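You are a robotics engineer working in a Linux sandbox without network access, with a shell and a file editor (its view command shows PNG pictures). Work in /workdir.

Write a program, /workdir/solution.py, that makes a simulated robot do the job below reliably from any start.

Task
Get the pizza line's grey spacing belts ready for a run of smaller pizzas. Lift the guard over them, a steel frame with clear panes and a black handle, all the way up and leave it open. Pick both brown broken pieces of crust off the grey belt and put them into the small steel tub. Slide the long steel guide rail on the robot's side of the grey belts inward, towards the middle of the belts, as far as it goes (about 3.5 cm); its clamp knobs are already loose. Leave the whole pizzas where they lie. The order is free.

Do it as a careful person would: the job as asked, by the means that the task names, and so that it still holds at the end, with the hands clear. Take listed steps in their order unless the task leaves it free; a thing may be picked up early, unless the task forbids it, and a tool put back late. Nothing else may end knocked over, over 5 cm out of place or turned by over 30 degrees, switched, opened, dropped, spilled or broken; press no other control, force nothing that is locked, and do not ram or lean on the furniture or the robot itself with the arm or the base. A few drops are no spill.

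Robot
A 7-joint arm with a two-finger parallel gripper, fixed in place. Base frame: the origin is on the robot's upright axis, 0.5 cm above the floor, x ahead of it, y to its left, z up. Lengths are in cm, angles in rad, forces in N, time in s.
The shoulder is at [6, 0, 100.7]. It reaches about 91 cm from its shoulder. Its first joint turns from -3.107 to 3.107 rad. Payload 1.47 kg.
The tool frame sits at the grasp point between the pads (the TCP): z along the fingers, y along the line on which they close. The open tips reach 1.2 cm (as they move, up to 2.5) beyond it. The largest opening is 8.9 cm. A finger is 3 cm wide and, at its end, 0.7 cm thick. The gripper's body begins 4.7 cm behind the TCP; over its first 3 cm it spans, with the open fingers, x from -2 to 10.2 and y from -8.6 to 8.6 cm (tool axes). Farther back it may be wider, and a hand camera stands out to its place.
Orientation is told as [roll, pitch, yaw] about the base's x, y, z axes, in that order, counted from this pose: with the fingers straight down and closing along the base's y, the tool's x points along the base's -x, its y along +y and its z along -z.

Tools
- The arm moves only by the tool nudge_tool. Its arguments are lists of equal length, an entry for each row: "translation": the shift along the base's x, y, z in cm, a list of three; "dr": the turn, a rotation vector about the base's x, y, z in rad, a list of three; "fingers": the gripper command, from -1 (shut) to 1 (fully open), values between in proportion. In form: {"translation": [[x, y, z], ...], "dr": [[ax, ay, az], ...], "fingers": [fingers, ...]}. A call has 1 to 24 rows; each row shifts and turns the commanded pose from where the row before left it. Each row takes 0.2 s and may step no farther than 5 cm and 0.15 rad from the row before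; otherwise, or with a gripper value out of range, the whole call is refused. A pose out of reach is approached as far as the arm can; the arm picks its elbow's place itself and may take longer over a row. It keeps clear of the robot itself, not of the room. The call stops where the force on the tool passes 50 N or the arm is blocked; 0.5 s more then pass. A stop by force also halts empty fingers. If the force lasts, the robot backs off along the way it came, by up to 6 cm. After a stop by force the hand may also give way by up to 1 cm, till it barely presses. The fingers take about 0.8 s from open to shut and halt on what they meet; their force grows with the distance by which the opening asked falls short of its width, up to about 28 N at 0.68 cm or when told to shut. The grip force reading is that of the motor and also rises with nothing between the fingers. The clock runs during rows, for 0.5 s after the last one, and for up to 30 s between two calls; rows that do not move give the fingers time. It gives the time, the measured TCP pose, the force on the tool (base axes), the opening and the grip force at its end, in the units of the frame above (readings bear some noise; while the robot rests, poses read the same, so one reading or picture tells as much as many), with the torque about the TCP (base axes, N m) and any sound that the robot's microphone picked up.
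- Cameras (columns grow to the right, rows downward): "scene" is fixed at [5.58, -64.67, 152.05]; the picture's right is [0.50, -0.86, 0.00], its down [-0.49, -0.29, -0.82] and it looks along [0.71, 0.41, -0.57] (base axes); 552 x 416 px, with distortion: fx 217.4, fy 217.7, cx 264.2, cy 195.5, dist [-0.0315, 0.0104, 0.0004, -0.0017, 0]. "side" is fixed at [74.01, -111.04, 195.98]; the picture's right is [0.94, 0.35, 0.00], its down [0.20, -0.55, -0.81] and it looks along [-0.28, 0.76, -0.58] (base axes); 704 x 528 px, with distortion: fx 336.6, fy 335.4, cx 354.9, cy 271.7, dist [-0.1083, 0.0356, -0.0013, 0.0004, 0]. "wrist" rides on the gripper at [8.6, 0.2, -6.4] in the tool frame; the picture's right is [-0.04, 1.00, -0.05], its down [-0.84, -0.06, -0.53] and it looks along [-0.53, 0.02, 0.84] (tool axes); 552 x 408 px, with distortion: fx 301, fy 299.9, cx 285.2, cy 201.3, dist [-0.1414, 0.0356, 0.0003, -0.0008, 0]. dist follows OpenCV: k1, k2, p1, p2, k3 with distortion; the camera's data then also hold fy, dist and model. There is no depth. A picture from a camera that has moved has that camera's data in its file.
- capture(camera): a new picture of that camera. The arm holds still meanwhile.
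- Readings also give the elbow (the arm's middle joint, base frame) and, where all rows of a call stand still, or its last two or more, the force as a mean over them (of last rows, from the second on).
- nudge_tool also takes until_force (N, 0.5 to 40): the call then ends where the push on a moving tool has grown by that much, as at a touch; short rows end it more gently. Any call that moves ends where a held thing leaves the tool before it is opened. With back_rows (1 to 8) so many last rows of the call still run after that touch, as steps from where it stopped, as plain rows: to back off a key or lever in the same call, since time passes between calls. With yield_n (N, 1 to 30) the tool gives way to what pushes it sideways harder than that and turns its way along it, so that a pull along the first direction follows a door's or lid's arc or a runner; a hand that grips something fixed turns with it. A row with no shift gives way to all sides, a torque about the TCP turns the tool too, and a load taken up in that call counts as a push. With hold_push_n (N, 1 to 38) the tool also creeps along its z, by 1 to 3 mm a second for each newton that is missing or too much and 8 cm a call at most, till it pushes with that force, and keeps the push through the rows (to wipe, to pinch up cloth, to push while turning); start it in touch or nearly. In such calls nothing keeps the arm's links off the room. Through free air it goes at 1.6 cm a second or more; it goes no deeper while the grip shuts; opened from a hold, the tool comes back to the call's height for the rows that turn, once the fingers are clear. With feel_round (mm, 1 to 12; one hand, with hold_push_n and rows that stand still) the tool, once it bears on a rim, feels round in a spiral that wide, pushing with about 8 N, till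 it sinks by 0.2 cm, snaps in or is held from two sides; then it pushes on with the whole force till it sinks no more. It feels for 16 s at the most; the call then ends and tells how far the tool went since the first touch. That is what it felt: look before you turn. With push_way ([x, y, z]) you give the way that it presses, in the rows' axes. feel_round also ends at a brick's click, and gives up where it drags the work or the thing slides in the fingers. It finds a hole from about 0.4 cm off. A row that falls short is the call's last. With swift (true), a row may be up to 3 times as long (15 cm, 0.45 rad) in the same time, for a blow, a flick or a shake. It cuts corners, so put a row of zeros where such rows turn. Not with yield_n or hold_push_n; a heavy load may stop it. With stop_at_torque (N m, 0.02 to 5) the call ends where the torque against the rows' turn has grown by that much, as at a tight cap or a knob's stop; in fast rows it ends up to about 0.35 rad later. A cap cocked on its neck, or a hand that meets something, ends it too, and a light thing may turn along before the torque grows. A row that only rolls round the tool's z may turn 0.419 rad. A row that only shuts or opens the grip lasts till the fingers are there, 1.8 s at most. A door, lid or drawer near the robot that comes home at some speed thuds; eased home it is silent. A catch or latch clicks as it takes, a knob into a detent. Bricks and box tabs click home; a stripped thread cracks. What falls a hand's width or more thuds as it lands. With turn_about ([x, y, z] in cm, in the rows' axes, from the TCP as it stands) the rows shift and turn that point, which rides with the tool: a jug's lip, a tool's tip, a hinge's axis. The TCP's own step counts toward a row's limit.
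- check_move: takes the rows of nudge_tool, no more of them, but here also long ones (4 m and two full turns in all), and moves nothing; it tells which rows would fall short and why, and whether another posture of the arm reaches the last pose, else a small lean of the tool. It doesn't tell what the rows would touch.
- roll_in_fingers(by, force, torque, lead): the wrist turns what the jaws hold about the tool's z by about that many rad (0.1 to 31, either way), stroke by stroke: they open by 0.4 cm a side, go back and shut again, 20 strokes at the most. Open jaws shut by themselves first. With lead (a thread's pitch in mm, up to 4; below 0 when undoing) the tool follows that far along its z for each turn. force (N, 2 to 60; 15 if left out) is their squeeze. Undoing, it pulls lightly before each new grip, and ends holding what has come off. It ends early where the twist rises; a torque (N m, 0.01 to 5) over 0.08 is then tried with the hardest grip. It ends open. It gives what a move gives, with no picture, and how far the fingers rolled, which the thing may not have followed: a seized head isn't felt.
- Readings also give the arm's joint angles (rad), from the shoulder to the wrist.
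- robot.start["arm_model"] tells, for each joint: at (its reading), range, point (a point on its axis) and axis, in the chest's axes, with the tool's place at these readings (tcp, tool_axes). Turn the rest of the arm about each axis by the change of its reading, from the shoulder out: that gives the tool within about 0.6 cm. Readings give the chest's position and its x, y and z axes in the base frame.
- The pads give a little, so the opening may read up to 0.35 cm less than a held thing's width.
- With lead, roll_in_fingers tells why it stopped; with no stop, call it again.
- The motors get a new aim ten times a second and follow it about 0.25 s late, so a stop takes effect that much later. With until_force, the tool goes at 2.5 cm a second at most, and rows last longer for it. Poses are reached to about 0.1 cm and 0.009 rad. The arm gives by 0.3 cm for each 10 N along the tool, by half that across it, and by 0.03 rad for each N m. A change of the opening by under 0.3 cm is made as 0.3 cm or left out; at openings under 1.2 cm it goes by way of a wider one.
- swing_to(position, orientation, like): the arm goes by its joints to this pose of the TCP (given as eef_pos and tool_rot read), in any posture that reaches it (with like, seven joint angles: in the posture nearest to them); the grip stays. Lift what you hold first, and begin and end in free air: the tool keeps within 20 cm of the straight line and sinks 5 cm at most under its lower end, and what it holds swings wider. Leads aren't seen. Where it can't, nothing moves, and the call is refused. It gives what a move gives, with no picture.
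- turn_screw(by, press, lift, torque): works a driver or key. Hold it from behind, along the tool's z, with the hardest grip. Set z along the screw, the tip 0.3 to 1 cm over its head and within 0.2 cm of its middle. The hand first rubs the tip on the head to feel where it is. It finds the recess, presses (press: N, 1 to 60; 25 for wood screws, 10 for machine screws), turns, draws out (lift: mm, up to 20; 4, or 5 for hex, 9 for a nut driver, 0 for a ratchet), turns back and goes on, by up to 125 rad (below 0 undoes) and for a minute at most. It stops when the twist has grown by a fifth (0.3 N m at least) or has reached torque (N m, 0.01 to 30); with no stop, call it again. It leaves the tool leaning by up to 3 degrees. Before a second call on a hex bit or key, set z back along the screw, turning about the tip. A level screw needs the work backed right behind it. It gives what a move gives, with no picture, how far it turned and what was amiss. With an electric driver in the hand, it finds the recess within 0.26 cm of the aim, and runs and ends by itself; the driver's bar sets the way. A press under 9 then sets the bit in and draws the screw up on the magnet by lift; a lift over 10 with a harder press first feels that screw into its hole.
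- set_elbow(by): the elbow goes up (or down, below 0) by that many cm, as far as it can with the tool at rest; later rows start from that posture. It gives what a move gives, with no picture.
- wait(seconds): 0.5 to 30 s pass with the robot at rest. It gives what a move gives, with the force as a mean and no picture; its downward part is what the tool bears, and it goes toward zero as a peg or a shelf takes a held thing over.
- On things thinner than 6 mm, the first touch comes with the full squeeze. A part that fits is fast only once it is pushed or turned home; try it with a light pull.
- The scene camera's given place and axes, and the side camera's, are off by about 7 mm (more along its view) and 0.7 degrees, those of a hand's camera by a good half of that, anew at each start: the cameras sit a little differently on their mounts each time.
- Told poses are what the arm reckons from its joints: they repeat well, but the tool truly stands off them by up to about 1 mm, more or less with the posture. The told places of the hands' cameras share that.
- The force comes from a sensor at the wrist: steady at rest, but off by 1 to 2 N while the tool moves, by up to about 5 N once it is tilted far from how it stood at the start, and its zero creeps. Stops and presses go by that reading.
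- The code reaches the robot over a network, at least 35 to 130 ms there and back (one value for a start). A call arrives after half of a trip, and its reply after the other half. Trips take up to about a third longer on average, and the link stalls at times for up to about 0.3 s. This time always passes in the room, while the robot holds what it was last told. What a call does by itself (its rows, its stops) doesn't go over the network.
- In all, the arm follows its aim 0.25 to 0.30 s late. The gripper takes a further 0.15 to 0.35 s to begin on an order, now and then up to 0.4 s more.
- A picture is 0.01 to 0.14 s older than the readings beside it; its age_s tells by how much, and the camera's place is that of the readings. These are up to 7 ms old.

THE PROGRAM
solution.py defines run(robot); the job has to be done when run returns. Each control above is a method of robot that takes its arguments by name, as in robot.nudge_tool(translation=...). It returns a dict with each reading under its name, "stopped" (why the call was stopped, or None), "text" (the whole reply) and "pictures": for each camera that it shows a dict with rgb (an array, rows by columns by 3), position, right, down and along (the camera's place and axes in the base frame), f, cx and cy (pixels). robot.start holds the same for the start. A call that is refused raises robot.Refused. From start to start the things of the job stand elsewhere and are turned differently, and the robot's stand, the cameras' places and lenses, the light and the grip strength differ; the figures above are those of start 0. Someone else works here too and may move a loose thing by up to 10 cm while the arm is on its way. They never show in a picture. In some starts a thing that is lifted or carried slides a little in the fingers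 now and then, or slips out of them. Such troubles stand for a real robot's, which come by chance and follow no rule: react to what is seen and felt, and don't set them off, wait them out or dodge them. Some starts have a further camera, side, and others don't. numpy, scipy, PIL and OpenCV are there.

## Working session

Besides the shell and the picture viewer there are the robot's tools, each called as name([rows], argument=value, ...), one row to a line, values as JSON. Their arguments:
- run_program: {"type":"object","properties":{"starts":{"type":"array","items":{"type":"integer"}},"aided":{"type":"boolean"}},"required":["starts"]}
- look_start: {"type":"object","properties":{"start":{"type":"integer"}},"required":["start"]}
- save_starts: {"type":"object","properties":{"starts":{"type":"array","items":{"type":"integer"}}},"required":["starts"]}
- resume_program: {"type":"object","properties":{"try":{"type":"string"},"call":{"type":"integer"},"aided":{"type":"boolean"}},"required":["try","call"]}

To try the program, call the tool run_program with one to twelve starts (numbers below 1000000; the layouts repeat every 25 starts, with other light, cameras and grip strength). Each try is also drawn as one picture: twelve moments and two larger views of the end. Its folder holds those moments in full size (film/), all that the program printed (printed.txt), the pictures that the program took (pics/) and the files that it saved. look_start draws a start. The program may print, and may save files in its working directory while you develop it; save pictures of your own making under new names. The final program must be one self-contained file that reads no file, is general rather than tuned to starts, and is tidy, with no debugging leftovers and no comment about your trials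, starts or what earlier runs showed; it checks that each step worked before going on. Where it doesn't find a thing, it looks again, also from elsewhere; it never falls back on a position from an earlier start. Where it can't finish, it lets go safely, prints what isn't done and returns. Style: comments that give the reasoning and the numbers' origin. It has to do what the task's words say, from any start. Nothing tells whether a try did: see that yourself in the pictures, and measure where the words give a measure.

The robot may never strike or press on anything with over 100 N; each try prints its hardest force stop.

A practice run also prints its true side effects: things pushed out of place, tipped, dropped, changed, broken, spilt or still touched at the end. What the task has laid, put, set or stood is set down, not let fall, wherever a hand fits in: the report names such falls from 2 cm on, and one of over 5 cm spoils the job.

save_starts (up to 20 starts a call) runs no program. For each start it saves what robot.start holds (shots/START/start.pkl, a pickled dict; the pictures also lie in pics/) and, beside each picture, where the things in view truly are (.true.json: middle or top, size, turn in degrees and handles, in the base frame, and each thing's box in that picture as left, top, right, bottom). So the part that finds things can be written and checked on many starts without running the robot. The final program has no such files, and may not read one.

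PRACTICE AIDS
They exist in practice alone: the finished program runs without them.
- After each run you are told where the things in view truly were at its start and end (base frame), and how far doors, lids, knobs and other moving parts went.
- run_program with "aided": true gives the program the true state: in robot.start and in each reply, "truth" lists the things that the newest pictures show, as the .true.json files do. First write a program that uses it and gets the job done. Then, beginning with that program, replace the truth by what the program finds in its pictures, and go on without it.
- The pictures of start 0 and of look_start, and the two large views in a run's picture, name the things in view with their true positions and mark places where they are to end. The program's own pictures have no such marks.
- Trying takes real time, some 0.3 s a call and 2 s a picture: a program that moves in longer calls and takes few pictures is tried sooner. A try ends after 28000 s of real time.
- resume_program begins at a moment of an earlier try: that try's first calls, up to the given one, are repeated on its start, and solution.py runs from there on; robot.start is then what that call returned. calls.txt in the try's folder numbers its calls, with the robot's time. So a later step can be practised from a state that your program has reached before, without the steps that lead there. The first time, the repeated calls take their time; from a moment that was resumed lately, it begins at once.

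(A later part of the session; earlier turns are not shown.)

```bash
cd /workdir && cmp solution.py runs/028_start762291/solution.py && echo same && grep -l . runs/02[678]_*/printed.txt; python3 - <<'E'
import glob,cv2,numpy as np
ims=[]
for s in (716380,738859):
    fs=sorted(glob.glob(f'runs/028_start{s}/pics/*wrist.png'))[5:-1]
    for f in fs:
        im=cv2.resize(cv2.imread(f),(250,185)); cv2.putText(im,f'{s} '+f.split('/')[-1][:3],(4,14),0,0.45,(0,255,255),1); ims.append(im)
    while len(ims)%6: ims.append(np.zeros_like(ims[0]))
cv2.imwrite('tmp/z.png',np.vstack([np.hstack(ims[k:k+6]) for k in range(0,len(ims),6)]))
E
```

```text
same
runs/027_start83900/printed.txt
runs/028_start716380/printed.txt
runs/028_start738859/printed.txt
```

View /workdir/tmp/z.png

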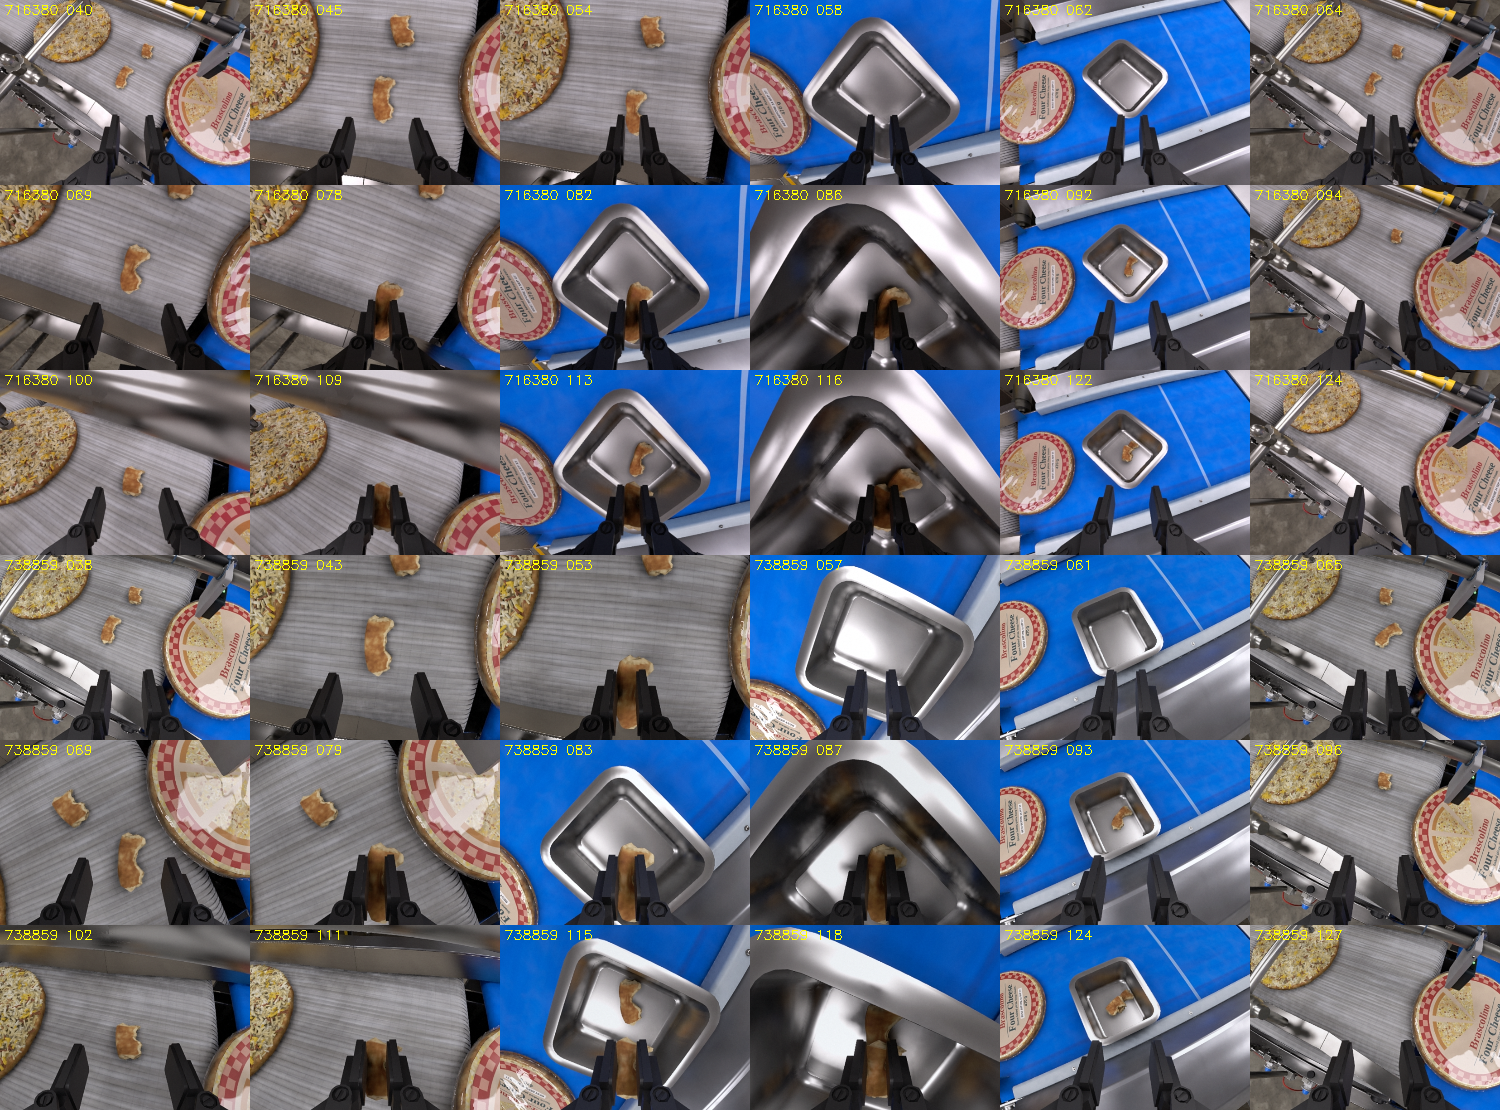

